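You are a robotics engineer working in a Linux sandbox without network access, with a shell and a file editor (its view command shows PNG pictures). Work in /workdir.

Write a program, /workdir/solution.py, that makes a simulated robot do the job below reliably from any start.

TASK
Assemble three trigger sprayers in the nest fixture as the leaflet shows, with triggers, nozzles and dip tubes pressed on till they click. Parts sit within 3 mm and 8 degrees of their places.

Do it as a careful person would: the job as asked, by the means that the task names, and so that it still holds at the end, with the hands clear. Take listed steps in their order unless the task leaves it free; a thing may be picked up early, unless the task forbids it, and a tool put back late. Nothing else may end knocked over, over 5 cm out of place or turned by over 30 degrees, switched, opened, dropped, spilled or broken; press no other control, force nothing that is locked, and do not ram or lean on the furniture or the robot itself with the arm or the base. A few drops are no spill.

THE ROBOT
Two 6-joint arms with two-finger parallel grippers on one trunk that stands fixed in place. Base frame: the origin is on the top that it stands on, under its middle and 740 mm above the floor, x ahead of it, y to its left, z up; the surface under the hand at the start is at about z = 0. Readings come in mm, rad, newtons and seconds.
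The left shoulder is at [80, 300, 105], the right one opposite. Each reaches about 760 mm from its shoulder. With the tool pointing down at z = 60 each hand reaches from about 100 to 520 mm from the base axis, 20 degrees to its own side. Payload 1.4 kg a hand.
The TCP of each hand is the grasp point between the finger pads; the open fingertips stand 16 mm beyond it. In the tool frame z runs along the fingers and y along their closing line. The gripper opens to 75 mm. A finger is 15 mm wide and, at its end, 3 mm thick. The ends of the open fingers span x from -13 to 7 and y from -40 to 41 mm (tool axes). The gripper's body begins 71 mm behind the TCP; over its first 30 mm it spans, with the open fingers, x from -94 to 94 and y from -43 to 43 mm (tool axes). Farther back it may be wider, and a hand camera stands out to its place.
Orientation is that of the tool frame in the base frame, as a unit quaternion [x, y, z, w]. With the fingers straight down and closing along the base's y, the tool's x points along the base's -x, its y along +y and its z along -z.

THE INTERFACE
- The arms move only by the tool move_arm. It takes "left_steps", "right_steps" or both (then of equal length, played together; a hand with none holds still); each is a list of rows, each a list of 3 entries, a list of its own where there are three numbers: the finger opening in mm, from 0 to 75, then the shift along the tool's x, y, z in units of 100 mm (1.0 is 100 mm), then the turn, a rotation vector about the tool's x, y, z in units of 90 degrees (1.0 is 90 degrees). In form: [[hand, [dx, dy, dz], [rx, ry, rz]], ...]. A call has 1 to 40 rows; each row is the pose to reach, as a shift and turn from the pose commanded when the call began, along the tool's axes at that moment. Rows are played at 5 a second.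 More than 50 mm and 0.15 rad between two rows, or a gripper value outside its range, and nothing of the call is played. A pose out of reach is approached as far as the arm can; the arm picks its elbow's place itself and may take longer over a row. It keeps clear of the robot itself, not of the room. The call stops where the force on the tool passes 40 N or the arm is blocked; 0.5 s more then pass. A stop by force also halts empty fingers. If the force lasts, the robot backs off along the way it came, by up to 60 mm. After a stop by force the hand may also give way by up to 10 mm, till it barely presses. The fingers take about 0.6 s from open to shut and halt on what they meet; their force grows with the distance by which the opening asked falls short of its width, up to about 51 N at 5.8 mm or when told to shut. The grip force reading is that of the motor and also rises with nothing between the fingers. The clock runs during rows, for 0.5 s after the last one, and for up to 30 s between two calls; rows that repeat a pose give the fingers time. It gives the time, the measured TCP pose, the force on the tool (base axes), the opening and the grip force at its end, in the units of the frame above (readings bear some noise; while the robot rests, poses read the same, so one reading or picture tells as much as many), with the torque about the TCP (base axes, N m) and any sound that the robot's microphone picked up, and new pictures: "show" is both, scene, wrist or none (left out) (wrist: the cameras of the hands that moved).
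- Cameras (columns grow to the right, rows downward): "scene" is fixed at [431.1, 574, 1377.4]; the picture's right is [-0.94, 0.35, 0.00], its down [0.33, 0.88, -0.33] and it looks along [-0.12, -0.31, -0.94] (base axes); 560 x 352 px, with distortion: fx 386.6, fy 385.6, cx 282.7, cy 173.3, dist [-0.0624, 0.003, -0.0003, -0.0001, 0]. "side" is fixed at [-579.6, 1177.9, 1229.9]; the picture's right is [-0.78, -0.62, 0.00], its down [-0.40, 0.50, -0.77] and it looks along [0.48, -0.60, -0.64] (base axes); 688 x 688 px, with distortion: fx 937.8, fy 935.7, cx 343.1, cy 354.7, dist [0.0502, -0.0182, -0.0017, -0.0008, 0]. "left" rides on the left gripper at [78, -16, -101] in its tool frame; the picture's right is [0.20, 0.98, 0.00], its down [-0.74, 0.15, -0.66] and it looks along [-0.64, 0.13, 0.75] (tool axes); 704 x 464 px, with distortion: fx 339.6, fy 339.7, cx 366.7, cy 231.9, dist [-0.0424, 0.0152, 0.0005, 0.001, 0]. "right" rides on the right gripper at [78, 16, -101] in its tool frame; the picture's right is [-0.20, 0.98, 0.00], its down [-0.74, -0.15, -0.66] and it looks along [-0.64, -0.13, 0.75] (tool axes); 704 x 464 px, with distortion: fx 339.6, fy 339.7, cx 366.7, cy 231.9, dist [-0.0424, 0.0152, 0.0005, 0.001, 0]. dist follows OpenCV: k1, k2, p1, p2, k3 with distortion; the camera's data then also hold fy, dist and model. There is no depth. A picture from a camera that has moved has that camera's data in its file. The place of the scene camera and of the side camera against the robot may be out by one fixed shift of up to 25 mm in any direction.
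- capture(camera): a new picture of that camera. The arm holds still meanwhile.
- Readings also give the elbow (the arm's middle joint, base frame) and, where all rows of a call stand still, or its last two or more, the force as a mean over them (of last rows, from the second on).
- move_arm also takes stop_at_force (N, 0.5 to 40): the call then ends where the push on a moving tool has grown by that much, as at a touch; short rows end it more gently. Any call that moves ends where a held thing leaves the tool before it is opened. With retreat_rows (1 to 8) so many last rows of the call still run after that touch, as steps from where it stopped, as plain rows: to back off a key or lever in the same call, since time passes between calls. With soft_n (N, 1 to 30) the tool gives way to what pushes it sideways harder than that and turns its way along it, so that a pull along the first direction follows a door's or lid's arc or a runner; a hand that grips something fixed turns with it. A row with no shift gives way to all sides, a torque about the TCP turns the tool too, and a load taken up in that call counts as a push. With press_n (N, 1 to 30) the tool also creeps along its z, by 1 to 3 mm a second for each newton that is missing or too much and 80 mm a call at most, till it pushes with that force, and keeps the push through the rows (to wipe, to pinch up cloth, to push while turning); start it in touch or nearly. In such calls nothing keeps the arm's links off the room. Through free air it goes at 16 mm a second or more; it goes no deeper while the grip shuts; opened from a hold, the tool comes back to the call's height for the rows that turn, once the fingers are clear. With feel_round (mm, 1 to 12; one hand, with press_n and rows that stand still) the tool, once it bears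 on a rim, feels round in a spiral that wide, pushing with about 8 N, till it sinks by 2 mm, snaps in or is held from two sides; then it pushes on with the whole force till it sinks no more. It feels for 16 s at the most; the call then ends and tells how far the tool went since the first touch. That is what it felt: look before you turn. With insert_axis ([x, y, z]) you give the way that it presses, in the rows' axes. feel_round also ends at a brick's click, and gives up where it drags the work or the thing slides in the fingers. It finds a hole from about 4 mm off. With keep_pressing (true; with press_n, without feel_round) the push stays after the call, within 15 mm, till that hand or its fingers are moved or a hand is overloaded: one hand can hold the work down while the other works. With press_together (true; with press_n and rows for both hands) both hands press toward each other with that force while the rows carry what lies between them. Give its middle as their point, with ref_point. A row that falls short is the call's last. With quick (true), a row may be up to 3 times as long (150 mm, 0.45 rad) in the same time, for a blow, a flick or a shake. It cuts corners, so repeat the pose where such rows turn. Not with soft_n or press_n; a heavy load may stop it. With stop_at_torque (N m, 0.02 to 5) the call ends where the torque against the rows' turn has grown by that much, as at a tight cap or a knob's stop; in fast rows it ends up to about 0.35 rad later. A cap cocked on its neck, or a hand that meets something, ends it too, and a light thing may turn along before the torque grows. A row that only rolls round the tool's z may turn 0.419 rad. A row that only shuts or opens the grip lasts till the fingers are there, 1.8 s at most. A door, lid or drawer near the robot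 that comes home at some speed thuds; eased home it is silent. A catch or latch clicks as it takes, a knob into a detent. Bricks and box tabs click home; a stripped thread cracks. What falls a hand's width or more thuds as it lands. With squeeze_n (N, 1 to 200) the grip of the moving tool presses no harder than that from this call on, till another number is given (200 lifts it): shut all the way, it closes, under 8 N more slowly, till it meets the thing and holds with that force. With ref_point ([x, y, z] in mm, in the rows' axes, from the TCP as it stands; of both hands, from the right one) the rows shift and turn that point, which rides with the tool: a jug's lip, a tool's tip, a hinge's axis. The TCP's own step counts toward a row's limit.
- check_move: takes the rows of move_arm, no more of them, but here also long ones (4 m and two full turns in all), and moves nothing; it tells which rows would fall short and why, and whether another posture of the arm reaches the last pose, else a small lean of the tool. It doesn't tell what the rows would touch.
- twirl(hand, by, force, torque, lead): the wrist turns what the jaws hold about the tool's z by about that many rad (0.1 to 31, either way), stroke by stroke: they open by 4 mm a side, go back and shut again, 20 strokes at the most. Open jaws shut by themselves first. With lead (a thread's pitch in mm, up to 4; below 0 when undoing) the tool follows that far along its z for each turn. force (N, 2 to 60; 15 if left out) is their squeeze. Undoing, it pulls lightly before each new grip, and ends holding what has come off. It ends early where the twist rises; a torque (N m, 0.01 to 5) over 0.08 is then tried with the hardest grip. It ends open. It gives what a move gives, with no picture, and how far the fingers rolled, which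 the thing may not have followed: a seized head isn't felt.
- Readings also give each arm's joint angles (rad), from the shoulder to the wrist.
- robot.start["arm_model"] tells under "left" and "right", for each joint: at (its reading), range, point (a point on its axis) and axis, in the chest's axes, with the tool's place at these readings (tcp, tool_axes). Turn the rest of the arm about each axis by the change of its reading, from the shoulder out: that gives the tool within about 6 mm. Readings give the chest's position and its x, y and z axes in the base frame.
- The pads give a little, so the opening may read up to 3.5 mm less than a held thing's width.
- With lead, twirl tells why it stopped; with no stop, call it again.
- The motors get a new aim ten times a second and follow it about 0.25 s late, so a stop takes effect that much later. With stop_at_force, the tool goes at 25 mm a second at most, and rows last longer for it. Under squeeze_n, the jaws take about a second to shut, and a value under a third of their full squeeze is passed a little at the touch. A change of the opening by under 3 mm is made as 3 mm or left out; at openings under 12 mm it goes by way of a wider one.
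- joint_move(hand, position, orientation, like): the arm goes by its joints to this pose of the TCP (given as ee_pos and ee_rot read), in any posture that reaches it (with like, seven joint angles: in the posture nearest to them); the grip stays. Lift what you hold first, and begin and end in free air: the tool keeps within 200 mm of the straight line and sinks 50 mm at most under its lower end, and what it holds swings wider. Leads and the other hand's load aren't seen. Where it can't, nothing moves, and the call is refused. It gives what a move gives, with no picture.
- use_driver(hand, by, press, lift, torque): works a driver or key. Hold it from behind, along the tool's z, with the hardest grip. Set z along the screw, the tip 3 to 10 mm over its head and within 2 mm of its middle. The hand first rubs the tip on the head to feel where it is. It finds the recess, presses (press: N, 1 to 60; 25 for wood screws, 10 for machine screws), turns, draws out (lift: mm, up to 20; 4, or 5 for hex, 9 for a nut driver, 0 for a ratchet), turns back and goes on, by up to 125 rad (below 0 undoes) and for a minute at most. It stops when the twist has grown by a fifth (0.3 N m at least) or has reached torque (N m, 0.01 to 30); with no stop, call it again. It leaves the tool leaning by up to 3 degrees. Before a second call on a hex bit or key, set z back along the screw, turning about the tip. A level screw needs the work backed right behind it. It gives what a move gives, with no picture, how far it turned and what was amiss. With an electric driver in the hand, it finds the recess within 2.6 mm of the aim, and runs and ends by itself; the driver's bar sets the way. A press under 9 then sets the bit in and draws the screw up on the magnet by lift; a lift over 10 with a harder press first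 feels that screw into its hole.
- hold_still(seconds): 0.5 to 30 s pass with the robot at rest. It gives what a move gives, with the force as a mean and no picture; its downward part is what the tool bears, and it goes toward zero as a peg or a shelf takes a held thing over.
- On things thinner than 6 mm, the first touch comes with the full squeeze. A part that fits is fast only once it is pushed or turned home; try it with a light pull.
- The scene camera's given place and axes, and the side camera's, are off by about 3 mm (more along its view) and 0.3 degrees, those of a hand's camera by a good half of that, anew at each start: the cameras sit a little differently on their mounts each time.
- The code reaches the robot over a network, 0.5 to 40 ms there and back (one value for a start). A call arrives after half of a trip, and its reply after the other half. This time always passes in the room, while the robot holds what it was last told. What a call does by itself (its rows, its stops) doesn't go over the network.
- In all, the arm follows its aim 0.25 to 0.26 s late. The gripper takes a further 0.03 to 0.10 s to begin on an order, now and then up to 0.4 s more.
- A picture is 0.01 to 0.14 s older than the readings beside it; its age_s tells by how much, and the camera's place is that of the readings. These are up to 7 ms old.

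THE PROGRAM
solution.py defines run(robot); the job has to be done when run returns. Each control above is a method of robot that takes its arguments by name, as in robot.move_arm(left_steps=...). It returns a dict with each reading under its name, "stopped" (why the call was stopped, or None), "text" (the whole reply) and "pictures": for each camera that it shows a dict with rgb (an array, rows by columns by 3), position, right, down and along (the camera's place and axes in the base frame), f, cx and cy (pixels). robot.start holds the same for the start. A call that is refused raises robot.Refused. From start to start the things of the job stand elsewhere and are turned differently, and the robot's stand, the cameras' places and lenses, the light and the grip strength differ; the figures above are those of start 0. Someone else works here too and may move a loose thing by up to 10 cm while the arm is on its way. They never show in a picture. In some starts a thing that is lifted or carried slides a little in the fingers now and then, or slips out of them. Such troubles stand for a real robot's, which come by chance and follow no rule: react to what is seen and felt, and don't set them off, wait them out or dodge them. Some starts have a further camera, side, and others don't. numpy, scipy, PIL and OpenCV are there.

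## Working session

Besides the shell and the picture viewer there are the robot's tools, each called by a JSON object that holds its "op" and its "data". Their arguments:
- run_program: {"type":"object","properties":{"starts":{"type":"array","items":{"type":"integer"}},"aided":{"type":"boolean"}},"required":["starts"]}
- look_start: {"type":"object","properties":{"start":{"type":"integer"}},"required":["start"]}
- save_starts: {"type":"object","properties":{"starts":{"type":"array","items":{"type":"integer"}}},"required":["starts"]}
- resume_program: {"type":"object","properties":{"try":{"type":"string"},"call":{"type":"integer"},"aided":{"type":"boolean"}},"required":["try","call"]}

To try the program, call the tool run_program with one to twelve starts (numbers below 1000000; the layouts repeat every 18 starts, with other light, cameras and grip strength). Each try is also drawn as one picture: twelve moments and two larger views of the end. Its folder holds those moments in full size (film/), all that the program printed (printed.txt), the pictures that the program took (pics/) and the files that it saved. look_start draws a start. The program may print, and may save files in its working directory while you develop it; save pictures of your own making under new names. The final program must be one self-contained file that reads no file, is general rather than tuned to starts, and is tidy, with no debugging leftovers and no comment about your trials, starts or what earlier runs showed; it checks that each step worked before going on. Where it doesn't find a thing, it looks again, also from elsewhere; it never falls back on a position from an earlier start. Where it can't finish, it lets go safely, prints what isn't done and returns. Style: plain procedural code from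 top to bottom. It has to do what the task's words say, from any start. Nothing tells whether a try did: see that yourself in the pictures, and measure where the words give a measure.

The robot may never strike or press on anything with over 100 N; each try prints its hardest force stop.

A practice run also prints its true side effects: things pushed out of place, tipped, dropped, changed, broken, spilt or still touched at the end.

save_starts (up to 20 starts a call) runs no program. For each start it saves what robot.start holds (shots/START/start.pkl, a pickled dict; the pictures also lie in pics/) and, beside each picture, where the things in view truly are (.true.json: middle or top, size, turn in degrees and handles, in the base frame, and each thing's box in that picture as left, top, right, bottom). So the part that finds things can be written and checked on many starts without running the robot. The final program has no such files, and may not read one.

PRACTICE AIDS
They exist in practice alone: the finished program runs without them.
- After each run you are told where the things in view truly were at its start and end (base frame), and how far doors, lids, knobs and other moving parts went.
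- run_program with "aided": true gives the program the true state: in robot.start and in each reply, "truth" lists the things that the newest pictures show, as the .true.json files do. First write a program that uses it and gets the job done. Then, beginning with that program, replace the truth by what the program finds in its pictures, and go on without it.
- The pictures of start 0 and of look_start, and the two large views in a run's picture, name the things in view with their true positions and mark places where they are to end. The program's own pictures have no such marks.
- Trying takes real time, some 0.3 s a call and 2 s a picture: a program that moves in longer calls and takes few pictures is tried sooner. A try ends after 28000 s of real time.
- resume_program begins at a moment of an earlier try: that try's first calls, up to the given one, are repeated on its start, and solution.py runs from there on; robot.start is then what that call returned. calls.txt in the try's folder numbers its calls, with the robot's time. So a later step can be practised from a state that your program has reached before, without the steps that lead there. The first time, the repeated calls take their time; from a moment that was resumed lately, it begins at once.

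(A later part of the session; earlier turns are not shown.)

{"op": "run_program", "data": {"starts": [73,79,85,87,89,92,93,94,95,98,99,106], "aided": true}}

```text
start 73: the program ran to its end; ended at 1058 s after 658 calls; force stops 0; side effects: none; picture: runs/025_start73/film.png
truly, at the start (base frame, mm): sprayer body middle [273.0, 480.0, 35.0], turned -16.0 degrees; pump piston middle [235.0, -32.0, 10.0], turned -114.0 degrees; sprayer body middle [505.0, 516.0, 35.0], turned 115.0 degrees; pump piston middle [419.0, -214.0, 10.0], turned 39.0 degrees; sprayer body middle [155.0, 186.0, 35.0], turned -59.0 degrees; pump piston middle [257.0, -120.0, 18.0], turned 148.0 degrees; blue trigger middle [168.0, -134.0, 7.0], turned 100.0 degrees; blue nozzle middle [284.0, 188.0, 8.0], turned 105.0 degrees; dip tube middle [235.0, 384.0, 20.0], turned -90.0 degrees; blue trigger middle [252.0, 21.0, 7.0], turned 135.0 degrees; blue nozzle middle [127.0, -260.0, 8.0], turned 70.0 degrees; dip tube middle [235.0, 336.0, 20.0], turned -90.0 degrees; blue trigger middle [469.0, -235.0, 7.0], turned 152.0 degrees; blue nozzle middle [143.0, 39.0, 8.0], turned -115.0 degrees; dip tube middle [235.0, 288.0, 20.0], turned -90.0 degrees; leaflet middle [564.0, 56.0, 133.0], turned -99.0 degrees
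truly, at the end (base frame, mm): sprayer body middle [372.0, 185.0, 51.0], turned -90.0 degrees; pump piston middle [367.0, 186.0, 61.0], turned -46.0 degrees; sprayer body middle [372.0, 15.0, 51.0], turned -90.0 degrees; pump piston middle [367.0, 16.0, 61.0], turned 21.0 degrees; sprayer body middle [372.0, 100.0, 51.0], turned -90.0 degrees; pump piston middle [368.0, 100.0, 61.0], turned -140.0 degrees; blue trigger middle [370.0, 100.0, 76.0], turned -90.0 degrees; blue nozzle middle [385.0, 185.0, 84.0], turned 90.0 degrees; dip tube middle [294.0, 15.0, 45.0], turned -90.0 degrees; blue trigger middle [370.0, 16.0, 76.0], turned -91.0 degrees; blue nozzle middle [385.0, 100.0, 84.0], turned -1.0 degrees; dip tube middle [294.0, 100.0, 45.0], turned -90.0 degrees; blue trigger middle [370.0, 185.0, 76.0], turned -90.0 degrees; blue nozzle middle [385.0, 15.0, 84.0], turned -180.0 degrees; dip tube middle [294.0, 185.0, 45.0], turned -90.0 degrees
VERDICT OK ['0.50', '0.49', '0.51']
calls 657 pics 150 cpu 72 FORGET:432 RETRY:200,208,243

start 79: the program ran to its end; ended at 1015 s after 599 calls; force stops 0; side effects: none; picture: runs/025_start79/film.png
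truly, at the start (base frame, mm): sprayer body middle [319.0, 191.0, 35.0], turned 35.0 degrees; pump piston middle [170.0, -336.0, 10.0], turned -15.0 degrees; sprayer body middle [180.0, 46.0, 35.0], turned 56.0 degrees; pump piston middle [260.0, 151.0, 10.0], turned -168.0 degrees; sprayer body middle [311.0, 78.0, 35.0], turned 0.0 degrees; pump piston middle [535.0, -239.0, 10.0], turned 71.0 degrees; blue trigger middle [500.0, -265.0, 7.0], turned 167.0 degrees; blue nozzle middle [325.0, 8.0, 8.0], turned -157.0 degrees; dip tube middle [285.0, 384.0, 20.0], turned -90.0 degrees; blue trigger middle [107.0, -188.0, 7.0], turned -118.0 degrees; blue nozzle middle [323.0, -194.0, 16.0], turned -180.0 degrees; dip tube middle [285.0, 336.0, 20.0], turned -90.0 degrees; blue trigger middle [429.0, -60.0, 13.0], turned -156.0 degrees; blue nozzle middle [307.0, -110.0, 16.0], turned 92.0 degrees; dip tube middle [285.0, 288.0, 20.0], turned -90.0 degrees; leaflet middle [623.0, 42.0, 133.0], turned -99.0 degrees
truly, at the end (base frame, mm): sprayer body middle [422.0, 185.0, 51.0], turned -90.0 degrees; pump piston middle [417.0, 100.0, 61.0], turned -127.0 degrees; sprayer body middle [422.0, 100.0, 51.0], turned -90.0 degrees; pump piston middle [418.0, 185.0, 61.0], turned -128.0 degrees; sprayer body middle [421.0, 15.0, 51.0], turned -90.0 degrees; pump piston middle [416.0, 16.0, 61.0], turned 69.0 degrees; blue trigger middle [420.0, 185.0, 76.0], turned -90.0 degrees; blue nozzle middle [435.0, 100.0, 84.0], turned -91.0 degrees; dip tube middle [285.0, 384.0, 20.0], turned -90.0 degrees; blue trigger middle [107.0, -188.0, 7.0], turned -118.0 degrees; blue nozzle middle [323.0, -194.0, 16.0], turned -180.0 degrees; dip tube middle [344.0, 100.0, 45.0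], turned -90.0 degrees; blue trigger middle [420.0, 100.0, 76.0], turned -90.0 degrees; blue nozzle middle [435.0, 185.0, 84.0], turned 89.0 degrees; dip tube middle [344.0, 185.0, 45.0], turned -90.0 degrees
Not done: the sprayer in nest 1 lacks its trigger, nozzle, tube.
VERDICT ('BAD', 3, [('trigger', None), ('nozzle', None), ('tube', None)]) ['0.56', '0.53', '0.65']
calls 598 pics 142 cpu 158 FORGET:444 FAILED:333,337,341,345,349,353,357,361,365,369,373,377,381,385,389,393,397,401,405,409,413,417,421,425,429,433,441 RETRY:189,197 out of reach:333,337,341,345,349,353,357,361,365,369,373,377,381,385,389,393,397,401,405,409,413,417,421,425,429,433

start 85: the program ran to its end; ended at 1239 s after 717 calls; force stops 0; side effects: none; picture: runs/025_start85/film.png
truly, at the start (base frame, mm): sprayer body middle [312.0, 564.0, 35.0], turned -164.0 degrees; pump piston middle [343.0, 64.0, 10.0], turned -75.0 degrees; sprayer body middle [213.0, 151.0, 35.0], turned 13.0 degrees; pump piston middle [484.0, -48.0, 10.0], turned 55.0 degrees; sprayer body middle [561.0, 390.0, 35.0], turned 19.0 degrees; pump piston middle [102.0, -41.0, 10.0], turned -107.0 degrees; blue trigger middle [329.0, -322.0, 7.0], turned -1.0 degrees; blue nozzle middle [236.0, 234.0, 8.0], turned -150.0 degrees; dip tube middle [285.0, 434.0, 20.0], turned -90.0 degrees; blue trigger middle [167.0, -68.0, 7.0], turned -52.0 degrees; blue nozzle middle [122.0, 71.0, 8.0], turned 1.0 degrees; dip tube middle [285.0, 386.0, 20.0], turned -90.0 degrees; blue trigger middle [296.0, 98.0, 7.0], turned -14.0 degrees; blue nozzle middle [509.0, -118.0, 8.0], turned 13.0 degrees; dip tube middle [285.0, 338.0, 20.0], turned -90.0 degrees; leaflet middle [631.0, 124.0, 133.0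], turned -87.0 degrees
truly, at the end (base frame, mm): sprayer body middle [422.0, 235.0, 51.0], turned -90.0 degrees; pump piston middle [417.0, 235.0, 61.0], turned -39.0 degrees; sprayer body middle [422.0, 65.0, 51.0], turned -90.0 degrees; pump piston middle [417.0, 149.0, 61.0], turned 77.0 degrees; sprayer body middle [422.0, 149.0, 51.0], turned -90.0 degrees; pump piston middle [417.0, 65.0, 61.0], turned 17.0 degrees; blue trigger middle [420.0, 65.0, 76.0], turned -90.0 degrees; blue nozzle middle [435.0, 235.0, 84.0], turned 180.0 degrees; dip tube middle [344.0, 149.0, 45.0], turned -90.0 degrees; blue trigger middle [420.0, 235.0, 76.0], turned -91.0 degrees; blue nozzle middle [435.0, 149.0, 84.0], turned 90.0 degrees; dip tube middle [344.0, 65.0, 45.0], turned -90.0 degrees; blue trigger middle [420.0, 149.0, 76.0], turned -90.0 degrees; blue nozzle middle [435.0, 65.0, 84.0], turned 1.0 degrees; dip tube middle [344.0, 235.0, 45.0], turned -90.0 degrees
VERDICT OK ['0.56', '0.54', '0.53']
calls 716 pics 163 cpu 115 FORGET:292,360,377,470 FAILED:384,390,395,401,406,411 RETRY:644 out of reach:384,395,406,411,464 STOP:291,359,376

start 87: the program ran to its end; ended at 997 s after 582 calls; force stops 0; side effects: none; picture: runs/025_start87/film.png
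truly, at the start (base frame, mm): sprayer body middle [461.0, 463.0, 35.0], turned 153.0 degrees; pump piston middle [121.0, 91.0, 10.0], turned -18.0 degrees; sprayer body middle [188.0, 196.0, 35.0], turned -177.0 degrees; pump piston middle [225.0, 22.0, 10.0], turned 72.0 degrees; sprayer body middle [262.0, 476.0, 39.0], turned 72.0 degrees; pump piston middle [196.0, -8.0, 10.0], turned 83.0 degrees; blue trigger middle [428.0, -309.0, 7.0], turned 116.0 degrees; blue nozzle middle [59.0, -74.0, 8.0], turned 129.0 degrees; dip tube middle [185.0, 384.0, 20.0], turned -90.0 degrees; blue trigger middle [332.0, -123.0, 7.0], turned -162.0 degrees; blue nozzle middle [332.0, -58.0, 8.0], turned 35.0 degrees; dip tube middle [185.0, 336.0, 20.0], turned -90.0 degrees; blue trigger middle [242.0, 216.0, 7.0], turned 169.0 degrees; blue nozzle middle [-21.0, -127.0, 8.0], turned 134.0 degrees; dip tube middle [185.0, 288.0, 20.0], turned -90.0 degrees; leaflet middle [498.0, -10.0, 133.0], turned -99.0 degrees
truly, at the end (base frame, mm): sprayer body middle [322.0, 15.0, 51.0], turned -90.0 degrees; pump piston middle [317.0, 15.0, 61.0], turned -107.0 degrees; sprayer body middle [321.0, 185.0, 51.0], turned -91.0 degrees; pump piston middle [317.0, 185.0, 61.0], turned 138.0 degrees; sprayer body middle [322.0, 99.0, 51.0], turned -90.0 degrees; pump piston middle [317.0, 99.0, 61.0], turned 150.0 degrees; blue trigger middle [320.0, 99.0, 76.0], turned -90.0 degrees; blue nozzle middle [335.0, 99.0, 84.0], turned 89.0 degrees; dip tube middle [244.0, 99.0, 45.0], turned -90.0 degrees; blue trigger middle [320.0, 15.0, 76.0], turned -90.0 degrees; blue nozzle middle [329.0, -52.0, 8.0], turned 35.0 degrees; dip tube middle [185.0, 336.0, 20.0], turned -90.0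 degrees; blue trigger middle [320.0, 185.0, 76.0], turned -91.0 degrees; blue nozzle middle [335.0, 15.0, 84.0], turned 180.0 degrees; dip tube middle [244.0, 15.0, 45.0], turned -90.0 degrees
Not done: the sprayer in nest 3 lacks its nozzle, tube.
VERDICT ('BAD', 3, [('nozzle', None), ('tube', None)]) ['0.51', '0.52', '0.51']
calls 581 pics 135 cpu 79 FORGET:83 FAILED:424,465,476 RETRY:208 MAKE ROOM:480

start 89: the program ran to its end; ended at 968 s after 637 calls; force stops 0; side effects: none; picture: runs/025_start89/film.png
truly, at the start (base frame, mm): sprayer body middle [311.0, 224.0, 35.0], turned -70.0 degrees; pump piston middle [387.0, -206.0, 18.0], turned 34.0 degrees; sprayer body middle [333.0, 597.0, 32.0], turned 93.0 degrees; pump piston middle [148.0, -207.0, 10.0], turned 174.0 degrees; sprayer body middle [507.0, 477.0, 35.0], turned -9.0 degrees; pump piston middle [240.0, 189.0, 10.0], turned -114.0 degrees; blue trigger middle [184.0, -16.0, 7.0], turned -94.0 degrees; blue nozzle middle [408.0, -26.0, 16.0], turned -151.0 degrees; dip tube middle [285.0, 434.0, 20.0], turned -90.0 degrees; blue trigger middle [148.0, -129.0, 7.0], turned 31.0 degrees; blue nozzle middle [322.0, 9.0, 8.0], turned -74.0 degrees; dip tube middle [285.0, 386.0, 20.0], turned -90.0 degrees; blue trigger middle [196.0, 152.0, 7.0], turned 46.0 degrees; blue nozzle middle [287.0, -217.0, 16.0], turned 13.0 degrees; dip tube middle [285.0, 338.0, 20.0], turned -90.0 degrees; leaflet middle [617.0, 155.0, 133.0], turned -81.0 degrees
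truly, at the end (base frame, mm): sprayer body middle [422.0, 235.0, 51.0], turned -90.0 degrees; pump piston middle [417.0, 66.0, 61.0], turned 22.0 degrees; sprayer body middle [422.0, 65.0, 51.0], turned -90.0 degrees; pump piston middle [417.0, 150.0, 61.0], turned 0.0 degrees; sprayer body middle [422.0, 150.0, 51.0], turned -90.0 degrees; pump piston middle [417.0, 235.0, 61.0], turned -43.0 degrees; blue trigger middle [420.0, 235.0, 76.0], turned -90.0 degrees; blue nozzle middle [435.0, 235.0, 84.0], turned -90.0 degrees; dip tube middle [344.0, 66.0, 45.0], turned -90.0 degrees; blue trigger middle [420.0, 150.0, 76.0], turned -90.0 degrees; blue nozzle middle [435.0, 150.0, 84.0], turned 0.0 degrees; dip tube middle [344.0, 150.0, 45.0], turned -90.0 degrees; blue trigger middle [420.0, 65.0, 76.0], turned -90.0 degrees; blue nozzle middle [435.0, 65.0, 84.0], turned 1.0 degrees; dip tube middle [344.0, 235.0, 45.0], turned -90.0 degrees
VERDICT OK ['0.50', '0.50', '0.61']
calls 636 pics 142 cpu 58 FORGET:422 RETRY:165

start 92: the program ran to its end; ended at 789 s after 513 calls; force stops 0; side effects: none; picture: runs/025_start92/film.png
truly, at the start (base frame, mm): sprayer body middle [166.0, 508.0, 35.0], turned -42.0 degrees; pump piston middle [465.0, -107.0, 10.0], turned 174.0 degrees; sprayer body middle [230.0, 282.0, 35.0], turned 20.0 degrees; pump piston middle [181.0, 151.0, 10.0], turned 118.0 degrees; sprayer body middle [306.0, 611.0, 35.0], turned 151.0 degrees; blue trigger middle [534.0, -183.0, 7.0], turned 23.0 degrees; blue nozzle middle [254.0, -221.0, 8.0], turned -73.0 degrees; dip tube middle [285.0, 484.0, 20.0], turned -90.0 degrees; blue trigger middle [496.0, 113.0, 7.0], turned 23.0 degrees; blue nozzle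 middle [315.0, -113.0, 16.0], turned -35.0 degrees; dip tube middle [285.0, 436.0, 20.0], turned -90.0 degrees; blue trigger middle [93.0, -134.0, 7.0], turned -107.0 degrees; blue nozzle middle [281.0, -158.0, 16.0], turned 136.0 degrees; dip tube middle [285.0, 388.0, 20.0], turned -90.0 degrees; leaflet middle [645.0, 150.0, 133.0], turned -94.0 degrees
truly, at the end (base frame, mm): sprayer body middle [422.0, 284.0, 51.0], turned -90.0 degrees; pump piston middle [417.0, 200.0, 61.0], turned -162.0 degrees; sprayer body middle [421.0, 199.0, 51.0], turned -90.0 degrees; pump piston middle [418.0, 115.0, 61.0], turned 127.0 degrees; sprayer body middle [422.0, 115.0, 51.0], turned -90.0 degrees; pump piston middle [417.0, 285.0, 61.0], turned -104.0 degrees; blue trigger middle [420.0, 115.0, 76.0], turned -90.0 degrees; blue nozzle middle [254.0, -221.0, 8.0], turned -73.0 degrees; dip tube middle [285.0, 484.0, 20.0], turned -90.0 degrees; blue trigger middle [496.0, 113.0, 7.0], turned 23.0 degrees; blue nozzle middle [435.0, 284.0, 84.0], turned -1.0 degrees; dip tube middle [344.0, 115.0, 45.0], turned -90.0 degrees; blue trigger middle [420.0, 284.0, 76.0], turned -90.0 degrees; blue nozzle middle [435.0, 115.0, 84.0], turned 179.0 degrees; dip tube middle [344.0, 285.0, 45.0], turned -91.0 degrees
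Not done: the sprayer in nest 2 lacks its trigger, nozzle, tube.
VERDICT ('BAD', 3, [('trigger', None), ('nozzle', None), ('tube', None)]) ['0.54', '0.53', '0.55']
calls 512 pics 118 cpu 53 FAILED:246 SLID:157,369 PUT ASIDE:157 MAKE ROOM:356 out of reach:246

start 93: the program ran to its end; ended at 908 s after 593 calls; force stops 0; side effects: none; picture: runs/025_start93/film.png
truly, at the start (base frame, mm): sprayer body middle [124.0, 488.0, 35.0], turned -101.0 degrees; pump piston middle [298.0, -135.0, 18.0], turned 49.0 degrees; sprayer body middle [186.0, 158.0, 32.0], turned -72.0 degrees; pump piston middle [122.0, -103.0, 10.0], turned -11.0 degrees; sprayer body middle [294.0, 78.0, 35.0], turned 132.0 degrees; pump piston middle [270.0, 203.0, 10.0], turned -162.0 degrees; blue trigger middle [349.0, -198.0, 15.0], turned 154.0 degrees; blue nozzle middle [64.0, 56.0, 8.0], turned -105.0 degrees; dip tube middle [235.0, 434.0, 20.0], turned -90.0 degrees; blue trigger middle [141.0, -8.0, 7.0], turned 102.0 degrees; blue nozzle middle [259.0, -139.0, 16.0], turned 90.0 degrees; dip tube middle [235.0, 386.0, 20.0], turned -90.0 degrees; blue trigger middle [312.0, -71.0, 15.0], turned -178.0 degrees; blue nozzle middle [217.0, 37.0, 8.0], turned -54.0 degrees; dip tube middle [235.0, 338.0, 20.0], turned -90.0 degrees; leaflet middle [568.0, 174.0, 133.0], turned -81.0 degrees
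truly, at the end (base frame, mm): sprayer body middle [372.0, 234.0, 51.0], turned -90.0 degrees; pump piston middle [367.0, 65.0, 61.0], turned 10.0 degrees; sprayer body middle [372.0, 65.0, 51.0], turned -90.0 degrees; pump piston middle [368.0, 234.0, 61.0], turned 92.0 degrees; sprayer body middle [372.0, 150.0, 51.0], turned -90.0 degrees; pump piston middle [368.0, 150.0, 61.0], turned -169.0 degrees; blue trigger middle [370.0, 150.0, 76.0], turned -90.0 degrees; blue nozzle middle [385.0, 150.0, 84.0], turned 179.0 degrees; dip tube middle [294.0, 150.0, 45.0], turned -90.0 degrees; blue trigger middle [370.0, 65.0, 76.0], turned -91.0 degrees; blue nozzle middle [385.0, 65.0, 84.0], turned 89.0 degrees; dip tube middle [294.0, 234.0, 45.0], turned -90.0 degrees; blue trigger middle [370.0, 234.0, 76.0], turned -90.0 degrees; blue nozzle middle [385.0, 234.0, 84.0], turned -1.0 degrees; dip tube middle [294.0, 65.0, 45.0], turned -90.0 degrees
VERDICT OK ['0.51', '0.52', '0.53']
calls 592 pics 136 cpu 55 FORGET:345,437,555 STOP:344,436,554

start 94: the program ran to its end; ended at 950 s after 618 calls; force stops 0; side effects: none; picture: runs/025_start94/film.png
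truly, at the start (base frame, mm): sprayer body middle [193.0, 194.0, 35.0], turned 82.0 degrees; pump piston middle [403.0, -111.0, 10.0], turned -17.0 degrees; sprayer body middle [580.0, 448.0, 35.0], turned -163.0 degrees; pump piston middle [294.0, 147.0, 10.0], turned 35.0 degrees; sprayer body middle [269.0, 568.0, 35.0], turned -120.0 degrees; pump piston middle [150.0, 16.0, 10.0], turned 165.0 degrees; blue trigger middle [233.0, -252.0, 8.0], turned 154.0 degrees; blue nozzle middle [240.0, 115.0, 8.0], turned -79.0 degrees; dip tube middle [235.0, 434.0, 20.0], turned -90.0 degrees; blue trigger middle [102.0, 40.0, 7.0], turned 89.0 degrees; blue nozzle middle [107.0, -72.0, 8.0], turned 61.0 degrees; dip tube middle [235.0, 386.0, 20.0], turned -90.0 degrees; blue trigger middle [280.0, -138.0, 19.0], turned 139.0 degrees; blue nozzle middle [438.0, -28.0, 8.0], turned 18.0 degrees; dip tube middle [235.0, 338.0, 20.0], turned -90.0 degrees; leaflet middle [586.0, 47.0, 133.0], turned -92.0 degrees
truly, at the end (base frame, mm): sprayer body middle [372.0, 65.0, 51.0], turned -90.0 degrees; pump piston middle [368.0, 65.0, 61.0], turned 31.0 degrees; sprayer body middle [372.0, 150.0, 51.0], turned -90.0 degrees; pump piston middle [367.0, 149.0, 61.0], turned 61.0 degrees; sprayer body middle [372.0, 236.0, 51.0], turned -90.0 degrees; pump piston middle [367.0, 236.0, 61.0], turned -121.0 degrees; blue trigger middle [370.0, 65.0, 76.0], turned -91.0 degrees; blue nozzle middle [385.0, 236.0, 84.0], turned -1.0 degrees; dip tube middle [294.0, 65.0, 45.0], turned -90.0 degrees; blue trigger middle [370.0, 150.0, 76.0], turned -91.0 degrees; blue nozzle middle [385.0, 150.0, 84.0], turned 179.0 degrees; dip tube middle [294.0, 150.0, 45.0], turned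 -91.0 degrees; blue trigger middle [370.0, 236.0, 76.0], turned -90.0 degrees; blue nozzle middle [385.0, 65.0, 84.0], turned -1.0 degrees; dip tube middle [294.0, 236.0, 45.0], turned -90.0 degrees
VERDICT OK ['0.51', '0.52', '0.51']
calls 617 pics 140 cpu 72 PUT ASIDE:322 MAKE ROOM:310

start 95: the program ran to its end; ended at 1085 s after 684 calls; force stops 0; side effects: none; picture: runs/025_start95/film.png
truly, at the start (base frame, mm): sprayer body middle [370.0, 694.0, 34.0], turned 99.0 degrees; pump piston middle [285.0, 356.0, 10.0], turned -92.0 degrees; sprayer body middle [564.0, 571.0, 32.0], turned 177.0 degrees; pump piston middle [485.0, 130.0, 10.0], turned -118.0 degrees; sprayer body middle [167.0, 312.0, 35.0], turned -147.0 degrees; pump piston middle [327.0, 193.0, 10.0], turned -133.0 degrees; blue trigger middle [106.0, -22.0, 7.0], turned 116.0 degrees; blue nozzle middle [242.0, 176.0, 8.0], turned -134.0 degrees; dip tube middle [285.0, 584.0, 20.0], turned -90.0 degrees; blue trigger middle [561.0, 6.0, 7.0], turned 36.0 degrees; blue nozzle middle [289.0, -198.0, 8.0], turned 114.0 degrees; dip tube middle [285.0, 536.0, 20.0], turned -90.0 degrees; blue trigger middle [352.0, 263.0, 11.0], turned 75.0 degrees; blue nozzle middle [246.0, 74.0, 16.0], turned -132.0 degrees; dip tube middle [285.0, 488.0, 20.0], turned -90.0 degrees; leaflet middle [639.0, 280.0, 133.0], turned -87.0 degrees
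truly, at the end (base frame, mm): sprayer body middle [422.0, 299.0, 51.0], turned -90.0 degrees; pump piston middle [417.0, 384.0, 61.0], turned -126.0 degrees; sprayer body middle [422.0, 384.0, 51.0], turned -90.0 degrees; pump piston middle [417.0, 214.0, 61.0], turned -99.0 degrees; sprayer body middle [422.0, 215.0, 51.0], turned -90.0 degrees; pump piston middle [417.0, 300.0, 61.0], turned -116.0 degrees; blue trigger middle [420.0, 300.0, 76.0], turned -91.0 degrees; blue nozzle middle [435.0, 299.0, 84.0], turned -91.0 degrees; dip tube middle [344.0, 384.0, 45.0], turned -90.0 degrees; blue trigger middle [420.0, 385.0, 76.0], turned -91.0 degrees; blue nozzle middle [435.0, 384.0, 84.0], turned 179.0 degrees; dip tube middle [344.0, 215.0, 45.0], turned 91.0 degrees; blue trigger middle [420.0, 215.0, 76.0], turned -90.0 degrees; blue nozzle middle [435.0, 215.0, 84.0], turned -91.0 degrees; dip tube middle [344.0, 299.0, 45.0], turned -90.0 degrees
VERDICT ('BAD', 3, [('tube', ([344.0, 215.0, 45.0], 91, 91.0))]) ['0.52', '0.51', '0.53']
calls 683 pics 157 cpu 93 FORGET:75,599 FAILED:47 out of reach:47 STOP:598

start 98: the program ran to its end; ended at 903 s after 586 calls; force stops 0; side effects: none; picture: runs/025_start98/film.png
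truly, at the start (base frame, mm): sprayer body middle [153.0, 113.0, 15.0], turned -154.0 degrees; pump piston middle [445.0, -137.0, 10.0], turned 95.0 degrees; sprayer body middle [310.0, 178.0, 32.0], turned 4.0 degrees; pump piston middle [234.0, 59.0, 10.0], turned 164.0 degrees; sprayer body middle [224.0, 182.0, 35.0], turned -115.0 degrees; pump piston middle [293.0, 15.0, 10.0], turned 90.0 degrees; blue trigger middle [233.0, -30.0, 7.0], turned 60.0 degrees; blue nozzle middle [36.0, -88.0, 8.0], turned -179.0 degrees; dip tube middle [235.0, 384.0, 20.0], turned -90.0 degrees; blue trigger middle [208.0, 108.0, 7.0], turned 125.0 degrees; blue nozzle middle [404.0, -114.0, 8.0], turned -156.0 degrees; dip tube middle [235.0, 336.0, 20.0], turned -90.0 degrees; blue trigger middle [304.0, -163.0, 15.0], turned -147.0 degrees; blue nozzle middle [281.0, 89.0, 8.0], turned 72.0 degrees; dip tube middle [235.0, 288.0, 20.0], turned -90.0 degrees; leaflet middle [585.0, 158.0, 133.0], turned -85.0 degrees
truly, at the end (base frame, mm): sprayer body middle [372.0, 100.0, 51.0], turned -90.0 degrees; pump piston middle [367.0, 15.0, 61.0], turned 73.0 degrees; sprayer body middle [372.0, 15.0, 51.0], turned -90.0 degrees; pump piston middle [367.0, 101.0, 61.0], turned -130.0 degrees; sprayer body middle [372.0, 185.0, 51.0], turned -90.0 degrees; pump piston middle [367.0, 185.0, 61.0], turned 138.0 degrees; blue trigger middle [370.0, 15.0, 76.0], turned -90.0 degrees; blue nozzle middle [385.0, 100.0, 84.0], turned 179.0 degrees; dip tube middle [294.0, 15.0, 45.0], turned -90.0 degrees; blue trigger middle [370.0, 185.0, 76.0], turned -90.0 degrees; blue nozzle middle [385.0, 15.0, 84.0], turned -179.0 degrees; dip tube middle [294.0, 101.0, 45.0], turned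 -90.0 degrees; blue trigger middle [370.0, 101.0, 76.0], turned -90.0 degrees; blue nozzle middle [385.0, 185.0, 84.0], turned 179.0 degrees; dip tube middle [294.0, 185.0, 45.0], turned -90.0 degrees
VERDICT OK ['0.53', '0.53', '0.50']
calls 585 pics 130 cpu 56

start 99: the program ran to its end; ended at 1135 s after 712 calls; force stops 0; side effects: none; picture: runs/025_start99/film.png
truly, at the start (base frame, mm): sprayer body middle [299.0, 554.0, 35.0], turned 2.0 degrees; pump piston middle [361.0, -269.0, 10.0], turned 33.0 degrees; sprayer body middle [220.0, 507.0, 32.0], turned 2.0 degrees; pump piston middle [451.0, -26.0, 10.0], turned 174.0 degrees; sprayer body middle [299.0, 175.0, 35.0], turned 112.0 degrees; pump piston middle [472.0, -103.0, 10.0], turned 174.0 degrees; blue trigger middle [261.0, -250.0, 8.0], turned 157.0 degrees; blue nozzle middle [374.0, -143.0, 16.0], turned -153.0 degrees; dip tube middle [285.0, 434.0, 20.0], turned -90.0 degrees; blue trigger middle [155.0, 120.0, 7.0], turned 101.0 degrees; blue nozzle middle [281.0, 80.0, 8.0], turned -120.0 degrees; dip tube middle [285.0, 386.0, 20.0], turned -90.0 degrees; blue trigger middle [514.0, -267.0, 7.0], turned -32.0 degrees; blue nozzle middle [435.0, -108.0, 9.0], turned 76.0 degrees; dip tube middle [285.0, 338.0, 20.0], turned -90.0 degrees; leaflet middle [620.0, 123.0, 133.0], turned -83.0 degrees
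truly, at the end (base frame, mm): sprayer body middle [422.0, 236.0, 51.0], turned -90.0 degrees; pump piston middle [417.0, 64.0, 61.0], turned 29.0 degrees; sprayer body middle [208.0, 18.0, 14.0], turned 17.0 degrees; pump piston middle [418.0, 235.0, 61.0], turned -150.0 degrees; sprayer body middle [422.0, 65.0, 51.0], turned -90.0 degrees; pump piston middle [197.0, 21.0, 12.0], turned 97.0 degrees; blue trigger middle [184.0, 15.0, 10.0], turned 17.0 degrees; blue nozzle middle [435.0, 65.0, 84.0], turned -179.0 degrees; dip tube middle [285.0, 434.0, 20.0], turned -90.0 degrees; blue trigger middle [420.0, 236.0, 76.0], turned -90.0 degrees; blue nozzle middle [435.0, 235.0, 84.0], turned -91.0 degrees; dip tube middle [344.0, 65.0, 45.0], turned -90.0 degrees; blue trigger middle [420.0, 65.0, 76.0], turned -91.0 degrees; blue nozzle middle [496.0, 207.0, 9.0], turned 60.0 degrees; dip tube middle [344.0, 236.0, 45.0], turned -90.0 degrees
Not done: the sprayer in nest 2 lacks its nozzle, tube.
VERDICT ('BAD', 3, [('body', ([148.0, 12.0, 64.0], 0, 0.0)), ('piston', None), ('trigger', None), ('nozzle', None), ('tube', None)]) ['0.54', '0.52', '0.54']
calls 711 pics 159 cpu 94 FORGET:588,600,604 RETRY:486,496,506,516,526,536,546,580 PUT ASIDE:581 MAKE ROOM:610 WEDGED:556 REGRIP:565 STOP:564

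start 106: the program ran to its end; ended at 989 s after 625 calls; force stops 0; side effects: none; picture: runs/025_start106/film.png
truly, at the start (base frame, mm): sprayer body middle [593.0, 563.0, 35.0], turned 168.0 degrees; pump piston middle [346.0, 247.0, 10.0], turned 63.0 degrees; sprayer body middle [140.0, 479.0, 35.0], turned 20.0 degrees; pump piston middle [563.0, 22.0, 10.0], turned 118.0 degrees; sprayer body middle [280.0, 184.0, 35.0], turned -21.0 degrees; pump piston middle [157.0, -38.0, 10.0], turned 161.0 degrees; blue trigger middle [299.0, -209.0, 6.0], turned 68.0 degrees; blue nozzle middle [180.0, -2.0, 8.0], turned 31.0 degrees; dip tube middle [285.0, 484.0, 20.0], turned -90.0 degrees; blue trigger middle [384.0, -287.0, 7.0], turned -61.0 degrees; blue nozzle middle [500.0, -71.0, 8.0], turned 176.0 degrees; dip tube middle [285.0, 436.0, 20.0], turned -90.0 degrees; blue trigger middle [101.0, -159.0, 7.0], turned -2.0 degrees; blue nozzle middle [309.0, 76.0, 8.0], turned -62.0 degrees; dip tube middle [285.0, 388.0, 20.0], turned -90.0 degrees; leaflet middle [608.0, 265.0, 133.0], turned -90.0 degrees
truly, at the end (base frame, mm): sprayer body middle [422.0, 114.0, 51.0], turned -90.0 degrees; pump piston middle [417.0, 285.0, 61.0], turned 50.0 degrees; sprayer body middle [422.0, 285.0, 51.0], turned -90.0 degrees; pump piston middle [417.0, 114.0, 61.0], turned 119.0 degrees; sprayer body middle [422.0, 200.0, 51.0], turned -90.0 degrees; pump piston middle [417.0, 200.0, 61.0], turned -117.0 degrees; blue trigger middle [420.0, 114.0, 76.0], turned -90.0 degrees; blue nozzle middle [435.0, 285.0, 84.0], turned 90.0 degrees; dip tube middle [344.0, 200.0, 45.0], turned -90.0 degrees; blue trigger middle [420.0,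 286.0, 76.0], turned -91.0 degrees; blue nozzle middle [435.0, 114.0, 84.0], turned 180.0 degrees; dip tube middle [344.0, 286.0, 45.0], turned -90.0 degrees; blue trigger middle [420.0, 200.0, 76.0], turned -90.0 degrees; blue nozzle middle [435.0, 200.0, 84.0], turned 0.0 degrees; dip tube middle [344.0, 114.0, 45.0], turned -90.0 degrees
VERDICT OK ['0.51', '0.51', '0.62']
calls 624 pics 140 cpu 78
```

```bash
cd /workdir && wc -l src/*.py && cat src/i_plan.py src/k_run.py
```

```text
    91 src/a_geom.py
   205 src/b_models.py
   250 src/c_arm.py
   357 src/d_see.py
   161 src/e_space.py
    73 src/f_find.py
   275 src/g_parts.py
   110 src/h_survey.py
   194 src/i_plan.py
   422 src/j_act.py
   100 src/k_run.py
  2238 total


# ---------------------------------------------------------------- planning

def grip_family(centre, width, angles, depth, toll=0.0, axes=np.eye(4)):
    """Grips that close along the axes' y and lean by the angles about it, either way round.

    The fingertips reach depth beyond the centre.
    """
    poses = shift(*centre) @ axes @ turn(Y, np.pi - np.array(angles) * DEG) @ shift(z=depth - TIP)
    return [(pose @ turn(Z, flip), width, toll) for pose in poses for flip in (0, np.pi)]


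def grip_table(*families):
    poses, widths, tolls = map(np.array, zip(*sum(families, [])))
    return Record(poses=poses, widths=widths, tolls=tolls)


ROUND = np.arange(-175, 180, 10)
ACROSS = ROUND[np.abs(np.sin(ROUND * DEG)) > 0.5]
ACROSS_DEPTH = (3.7 - 6 * np.abs(np.cos(ACROSS * DEG))) / np.abs(np.sin(ACROSS * DEG))
GRIPS = {
    "body": grip_table(
        grip_family((-4, 0, 27), 27, ROUND, 5), grip_family((3, 0, 28), 27, ROUND, 4, 1),
        grip_family((-10.5, 0, 27), 63, ROUND, 4, 3, turn(Z, np.pi / 2)),
        grip_family((-33.5, 0, COLLAR), 30.8, ROUND, 4, 5),
        grip_family((POST, 0, 54), 9.9, range(-60, 61, 10), 3, 8),
        grip_family((POST, 0, 55), 9.9, range(-60, 61, 10), 2, 8, turn(Z, np.pi / 2))),
    "piston": grip_table(
        grip_family((0, 0, 17.5), 9.6, range(-30, 41, 10), 2.5),
        grip_family((0, 0, 17.5), 9.6, [50], 2.5, 3),
        grip_family((0, 0, 2.5), 9.6, range(150, 231, 20), 2.5, 3),
        grip_family((0, 0, 10), 9.6, ACROSS, ACROSS_DEPTH, 3),
        grip_family((0, 0, 10), 20, [0], 2.5, 6, turn(X, np.pi / 2))),
    "trigger": grip_table(
        grip_family((0, 0, 7), 16.7, ROUND - 2, 3),
        grip_family((0, 0, 8), 16.7, ROUND - 2, 2, 2),
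        grip_family((0, 0, 6.1), 12.3, ROUND, 3, 3, turn(X, np.pi / 2)),
        grip_family((-16, 0, 10.2), 16.7, ROUND[::2], 3, 7),
        grip_family((-30, 0, 16.5), 16.7, ROUND[::2], 1, 12),
        grip_family((-14.3, 0, 12.9), 52, (-10, 0, 10), 4.5, 9,
                    turn(Y, 33.5 * DEG) @ turn(Z, np.pi / 2))),
    "nozzle": grip_table(
        grip_family((0, 0, 8), 17, ROUND, 4.5), grip_family((0, 0, 8), 17, ROUND, 2.3, 1)),
    "tube": grip_table(
        grip_family((-15.8, 0, 0), 11.8, (38, 42), 0.3),
        grip_family((-14.1, 0, 0), 11.8, range(-30, 31, 10), 2, 3),
        grip_family((-42, 0, 0), 4, range(-30, 31, 15), 2, 12))}


def put_table(kind, *groups):
    """Ways to set a part down. Each group is a rest, then poses from which it tips into that."""
    sizes = [len(group) for group in groups]
    return Record(poses=resting(kind, *sum(groups, [])),
                  ends=np.repeat(np.cumsum([0, *sizes[:-1]]), sizes))


PUTS = {"body": put_table("body", [(0, 0), (0, 10), (0, -10)], [(-27.3, 0)]),
        "piston": put_table("piston", [(0, 0), (8, 0), (-8, 0)], [(90, 0), (115, 0)]),
        "trigger": put_table("trigger", [(-33.5, 0), (0, 0), (40, 0), (-33.5, 35), (-33.5, -35)],
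                             [(90, 0), (80, 0)]),
        "nozzle": put_table("nozzle", [(0, 0), (20, 0), (-20, 0)], [(90, 0), (110, 0)]),
        "tube": put_table("tube", [(-2.6, 0)])}
SYMMETRY = {"piston": turn(Z, np.arange(24) * 15 * DEG), "nozzle": turn(Z, np.arange(4) * 90 * DEG)}

# A part's pose on the body and the way in; how far short of that pose it first meets the
# body, is surely guided, and needs to be carried no further; and whether it must click.
SEATS = {kind: Record(pose=shift(*place), way=np.array(way), entry=entry, guided=guided,
                      spare=spare, clicks=clicks)
         for kind, place, way, entry, guided, spare, clicks in (
             ("body", (0, 0, 0), (0, 0, -1), 17, 4, 0.3, False),
             ("piston", (BORE, 0, 35), (0, 0, -1), 14.2, 8, 2.5, False),
             ("trigger", (POST, 0, 47.7), (0, 0, -1), 22.6, 6.5, 0.3, True),
             ("nozzle", (POST, 0, 60.3), (0, 0, -1), 10, 5.5, 0.3, True),
             ("tube", (-34.3, 0, COLLAR + 0.9), (1, 0, 0), 7.6, 4.5, 0, True))}
PLAY = 10                       # how much wider than a part the fingers open
TRANSFER = 12.0                 # the cost of setting a part down and taking it anew


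def seated(job, kind, nest):
    return next((part for part in job.parts if part.kind == kind and part.nest == nest), None)


def seat_pose(job, kind, nest):
    if kind == "body":
        return job.fixture.pose @ shift(4.6, (nest - 1) * NEST_PITCH, PLATE)
    return seated(job, "body", nest).pose @ SEATS[kind].pose


def way_out(tools):
    """Up, as far as that is along the faces of the fingers."""
    closing = tools[..., :3, Y]
    return unit([0, 0, 1] - closing * closing[..., Z:])


def moved(T, by):
    return shift(*np.moveaxis(by, -1, 0)) @ T


def hand_costs(maps, arm, tools, openings, clearances):
    """How awkward each hand pose is; infinite where it can't be had or be left by a clearance."""
    q = reach(arm, tools)
    slack = np.min([leeway(arm, reach(arm, moved(tools, by / 6)))
                    for by in [np.zeros(3), *clearances]], 0)
    openings = [np.minimum(opening, np.full(len(tools), 75)) for opening in openings]
    costs = np.full(len(tools), np.inf)
    usable = np.flatnonzero((slack > 0.04) & (np.abs(tools[:, Z, Y]) < 0.7))
    for some in np.array_split(usable, len(usable) // 400 + 1) if len(usable) else ():
        room = np.min([headroom(maps, arm, q[some], opening[some]) for opening in openings], 0)
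        elbows = elbow_room(arm, links(arm, q[some] - arm.error[:6]), openings[0][some])
        lean = np.hypot(np.pi - q[some, 1:4].sum(1) - 12 * DEG, q[some, 4] - np.pi / 2)
        costs[some] = (np.where(room[:, 0] < 0.6, np.inf, (room[:, 1:] < 0.6) @ [4, 1.5, 0.5])
                       + 20 * np.maximum(0.2 - slack[some], 0) + (lean / (25 * DEG)) ** 2
                       + np.interp(elbows, (-3, 8, 16, 30), (30, 8, 2, 0))
                       + np.maximum(-arm.side * tools[some, Y, 3] - 110, 0) / 15
                       + (q[some, 5] / 2) ** 2)
        for tool, toll in arm.failures:
            costs[some] += toll * np.exp(-length(gap(tools[some], tool) / spread(15, 0.3)) ** 2)
    return costs


def pick_costs(maps, arm, kind, poses, exact=False):
    """The cost of each grip on a part at each of the poses."""
    grips = GRIPS[kind]
    tools = poses[:, None] @ grips.poses
    costs = np.full(tools.shape[:2], np.inf)
    down = tools[..., Z, Z] < -0.55
    widths = np.broadcast_to(grips.widths, down.shape)[down]
    costs[down] = hand_costs(maps, arm, tools[down], [widths + PLAY, widths][:1 + exact],
                             [30 * way_out(tools[down])])
    return costs + grips.tolls


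def seat_costs(job, maps, arm, kind, nests, grips):
    """The cost of each grip for each turn in which a part may sit in each of the nests."""
    poses = np.array([seat_pose(job, kind, nest) @ SYMMETRY.get(kind, [np.eye(4)]) for nest in nests])
    out = -job.fixture.pose[:3, :3] @ SEATS[kind].way
    tools = moved(poses, out * (SEATS[kind].spare or 2.5))[:, :, None] @ grips.poses
    widths = np.broadcast_to(grips.widths, tools.shape[:3]).ravel()
    costs = hand_costs(maps, arm, tools.reshape(-1, 4, 4), [widths + PLAY, widths],
                       [out * (SEATS[kind].entry + 12), np.array([0, 0, 25])])
    return costs.reshape(tools.shape[:3]) + np.where(grips.tolls < 3, 0, np.inf)


def free_places(job, maps, kind):
    """Poses on the table with room round them for setting a part down, in 16 turns each."""
    free = (job.table & (maps[0] == 0)).astype(np.uint8)
    points = table_grid(10).reshape(-1, 3)
    room = cv2.distanceTransform(free, cv2.DIST_L2, 5)[cells_of(points)]
    room -= SHAPES[kind].radius
    scores = np.minimum(room, 70) - 0.15 * length(points - [210, 0, 0]) - 500 * (room < 15)
    spots = []
    while not spots or len(spots) < 10 and scores.max() > -400:
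        spots.append(points[scores.argmax()])
        scores[length(points - spots[-1]) < 90] = -999
    return (shift(*np.transpose(spots))[:, None] @ turn(Z, np.arange(16) * np.pi / 8)).reshape(-1, 4, 4)


def plan_moves(job, part, nests):
    """The cheapest way to get a part to one of the nests, by way of the table if need be.

    It gives the arm and grip to take it with and, unless it then goes straight to its
    seat, how to set it down. With no nests, any grip will do.
    """
    kind, grips, puts, maps = part.kind, GRIPS[part.kind], PUTS[part.kind], obstacles(job, part)
    alike = SYMMETRY.get(kind, np.eye(4)[None])
    take = np.array([pick_costs(maps, arm, kind, part.pose @ alike, True) for arm in job.arms])
    if kind == "tube" and part.pose[Z, 3] > 15:
        take += 3 * TRANSFER * (grips.tolls < 3)    # the rack's post crowds the grips that seat it
    direct = np.array([seat_costs(job, maps, arm, kind, nests, grips).min((0, 1)) if nests
                       else grips.tolls for arm in job.arms])
    onward, costs = direct, []
    places = free_places(job, maps, kind) @ puts.poses[:, None]
    for count, enough in ((1, 2 * TRANSFER), (len(places), 5 * TRANSFER)):
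        if (take + onward[:, None]).min() < enough or np.isinf(take.min() + direct.min()):
            break
        costs += [[pick_costs(maps, arm, kind, poses) for arm in job.arms]
                  for poses in places[len(costs):count]]
        for _ in range(4):
            left = (costs + onward[:, None]).min((1, 3))
            if kind in SYMMETRY:
                same = left[0].reshape((-1, 16, 1) if kind == "piston" else (-1, 4, 4))
                same[:] = same.min(1, keepdims=True)
            left = left[puts.ends[:count]] + 3 * (puts.ends != np.arange(len(places)))[:count, None]
            put = costs + left[:, None, :, None] + TRANSFER
            onward = np.minimum(direct, put.min((0, 2)))
    total = take + onward[:, None]
    side, k, g = np.unravel_index(total.argmin(), total.shape)
    plan = Record(part=part, nests=nests, cost=total.min(), arm=job.arms[side], alike=alike[k],
                  grip=grips.poses[g], width=grips.widths[g], put=None)
    if onward[side, g] < direct[side, g]:
        i, j = np.unravel_index(put[:, side, :, g].argmin(), put[:, side, :, g].shape)
        plan.put = Record(part=places[puts.ends[i], j], tool=places[i, j] @ plan.grip)
    return plan

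# ---------------------------------------------------------------- the job

def open_nests(job, kind):
    """The nests that have all the earlier parts and lack this one."""
    stage = list(SEATS).index(kind)
    return [nest for nest in range(3) if sum(part.nest == nest for part in job.parts) == stage]


def on_fixture(job, part):
    x, y, _ = apply(inv(job.fixture.pose) @ part.pose, [part.shape.middle])[0]
    return abs(x) < 50 and abs(y) < 120


def neighbours(job, things, far):
    """The loose parts that lie near the things and weren't moved away before, nearest first."""
    points = np.vstack([apply(thing.pose, thing.shape.points) for thing in things])
    loose = [part for part in job.parts if part.nest is None and not part.cleared]
    gaps = [length(points - apply(part.pose, [part.shape.middle])).min() for part in loose]
    return [loose[k] for k in np.argsort(gaps) if gaps[k] < far]


def clear_nests(job):
    """A plan for moving away a loose part that the bodies would cover or shut in, if there is one."""
    bodies = height_map([new_thing("body", seat_pose(job, "body", nest)) for nest in range(3)])
    later = Record(**{**vars(job), "floor": np.maximum(job.floor, bodies)})
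    bodies = cv2.dilate(bodies, None, iterations=3)
    for part in neighbours(job, [job.fixture], 110):
        plan = plan_moves(job, part, [])
        covered = bodies[cells_of(apply(part.pose, part.shape.points))].any()
        if (np.inf if covered else plan_moves(later, part, []).cost) > plan.cost + 10:
            note("MAKE ROOM", part.kind, part.pose[:3, 3], covered)
            return plan
    return None


def next_move(job, loose, nests):
    """A plan for the easiest of the parts or, if none can be had, for making room round them."""
    plan = min((plan_moves(job, part, nests) for part in loose),
               key=lambda plan: plan.cost - 100 * on_fixture(job, plan.part))
    for part in neighbours(job, [*loose, job.fixture], 70):
        if np.isinf(plan.cost):
            plan = plan_moves(job, part, [])
            note("MAKE ROOM", part.kind, part.pose[:3, 3], plan.cost)
    return plan


def carry_out(job, plan):
    arm, part = plan.arm, plan.part
    if not pick(job, plan):
        return
    if plan.put:
        set_down(job, arm, plan.put)
    elif plan.nests:
        insert(job, arm, plan.nests)
    if holding(job, arm):
        note("PUT ASIDE")
        put_aside(job, arm)
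        part.cleared = True
    elif part.nest is not None:
        check_seated(job, arm, part)


def assemble(job, kind):
    """Fit a part of this kind in each nest."""
    searched = False
    for _ in range(30):
        while job.clues:
            search(job, *job.clues.pop())
        note("checkpoint", job)
        nests = open_nests(job, kind)
        loose = [part for part in job.parts if part.kind == kind and part.nest is None]
        if not nests or (searched and not loose):
            return
        if not loose:
            searched = True
            search(job, kind, np.array([250, 100, 0]))
            continue
        plan = (kind == "body" and clear_nests(job)) or next_move(job, loose, nests)
        note("PLAN", plan.part.kind, plan.part.pose[:3, 3], plan.arm.name, plan.cost, bool(plan.put))
        if np.isinf(plan.cost):
            return
        carry_out(job, plan)


def run(robot):
    job = Record(robot=robot, reply=robot.start, clicks=0, clues=[], parts=[], debug=[],
                 furniture=[new_thing("stand", np.eye(4))],
                 arms=[new_arm("left", 1, robot.start), new_arm("right", -1, robot.start)])
    job.floor = height_map(job.furniture)
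    survey(job)
    job.fixture = next((thing for thing in job.furniture if thing.kind == "fixture"), None)
    for kind in SEATS if job.fixture else ():
        assemble(job, kind)
    for arm in job.arms:
        park(job, arm)
    for nest in range(3):
        lacking = [kind for kind in SEATS if not seated(job, kind, nest)]
        if lacking:
            print(f"Not done: the sprayer in nest {nest + 1} lacks its {', '.join(lacking)}.")
```

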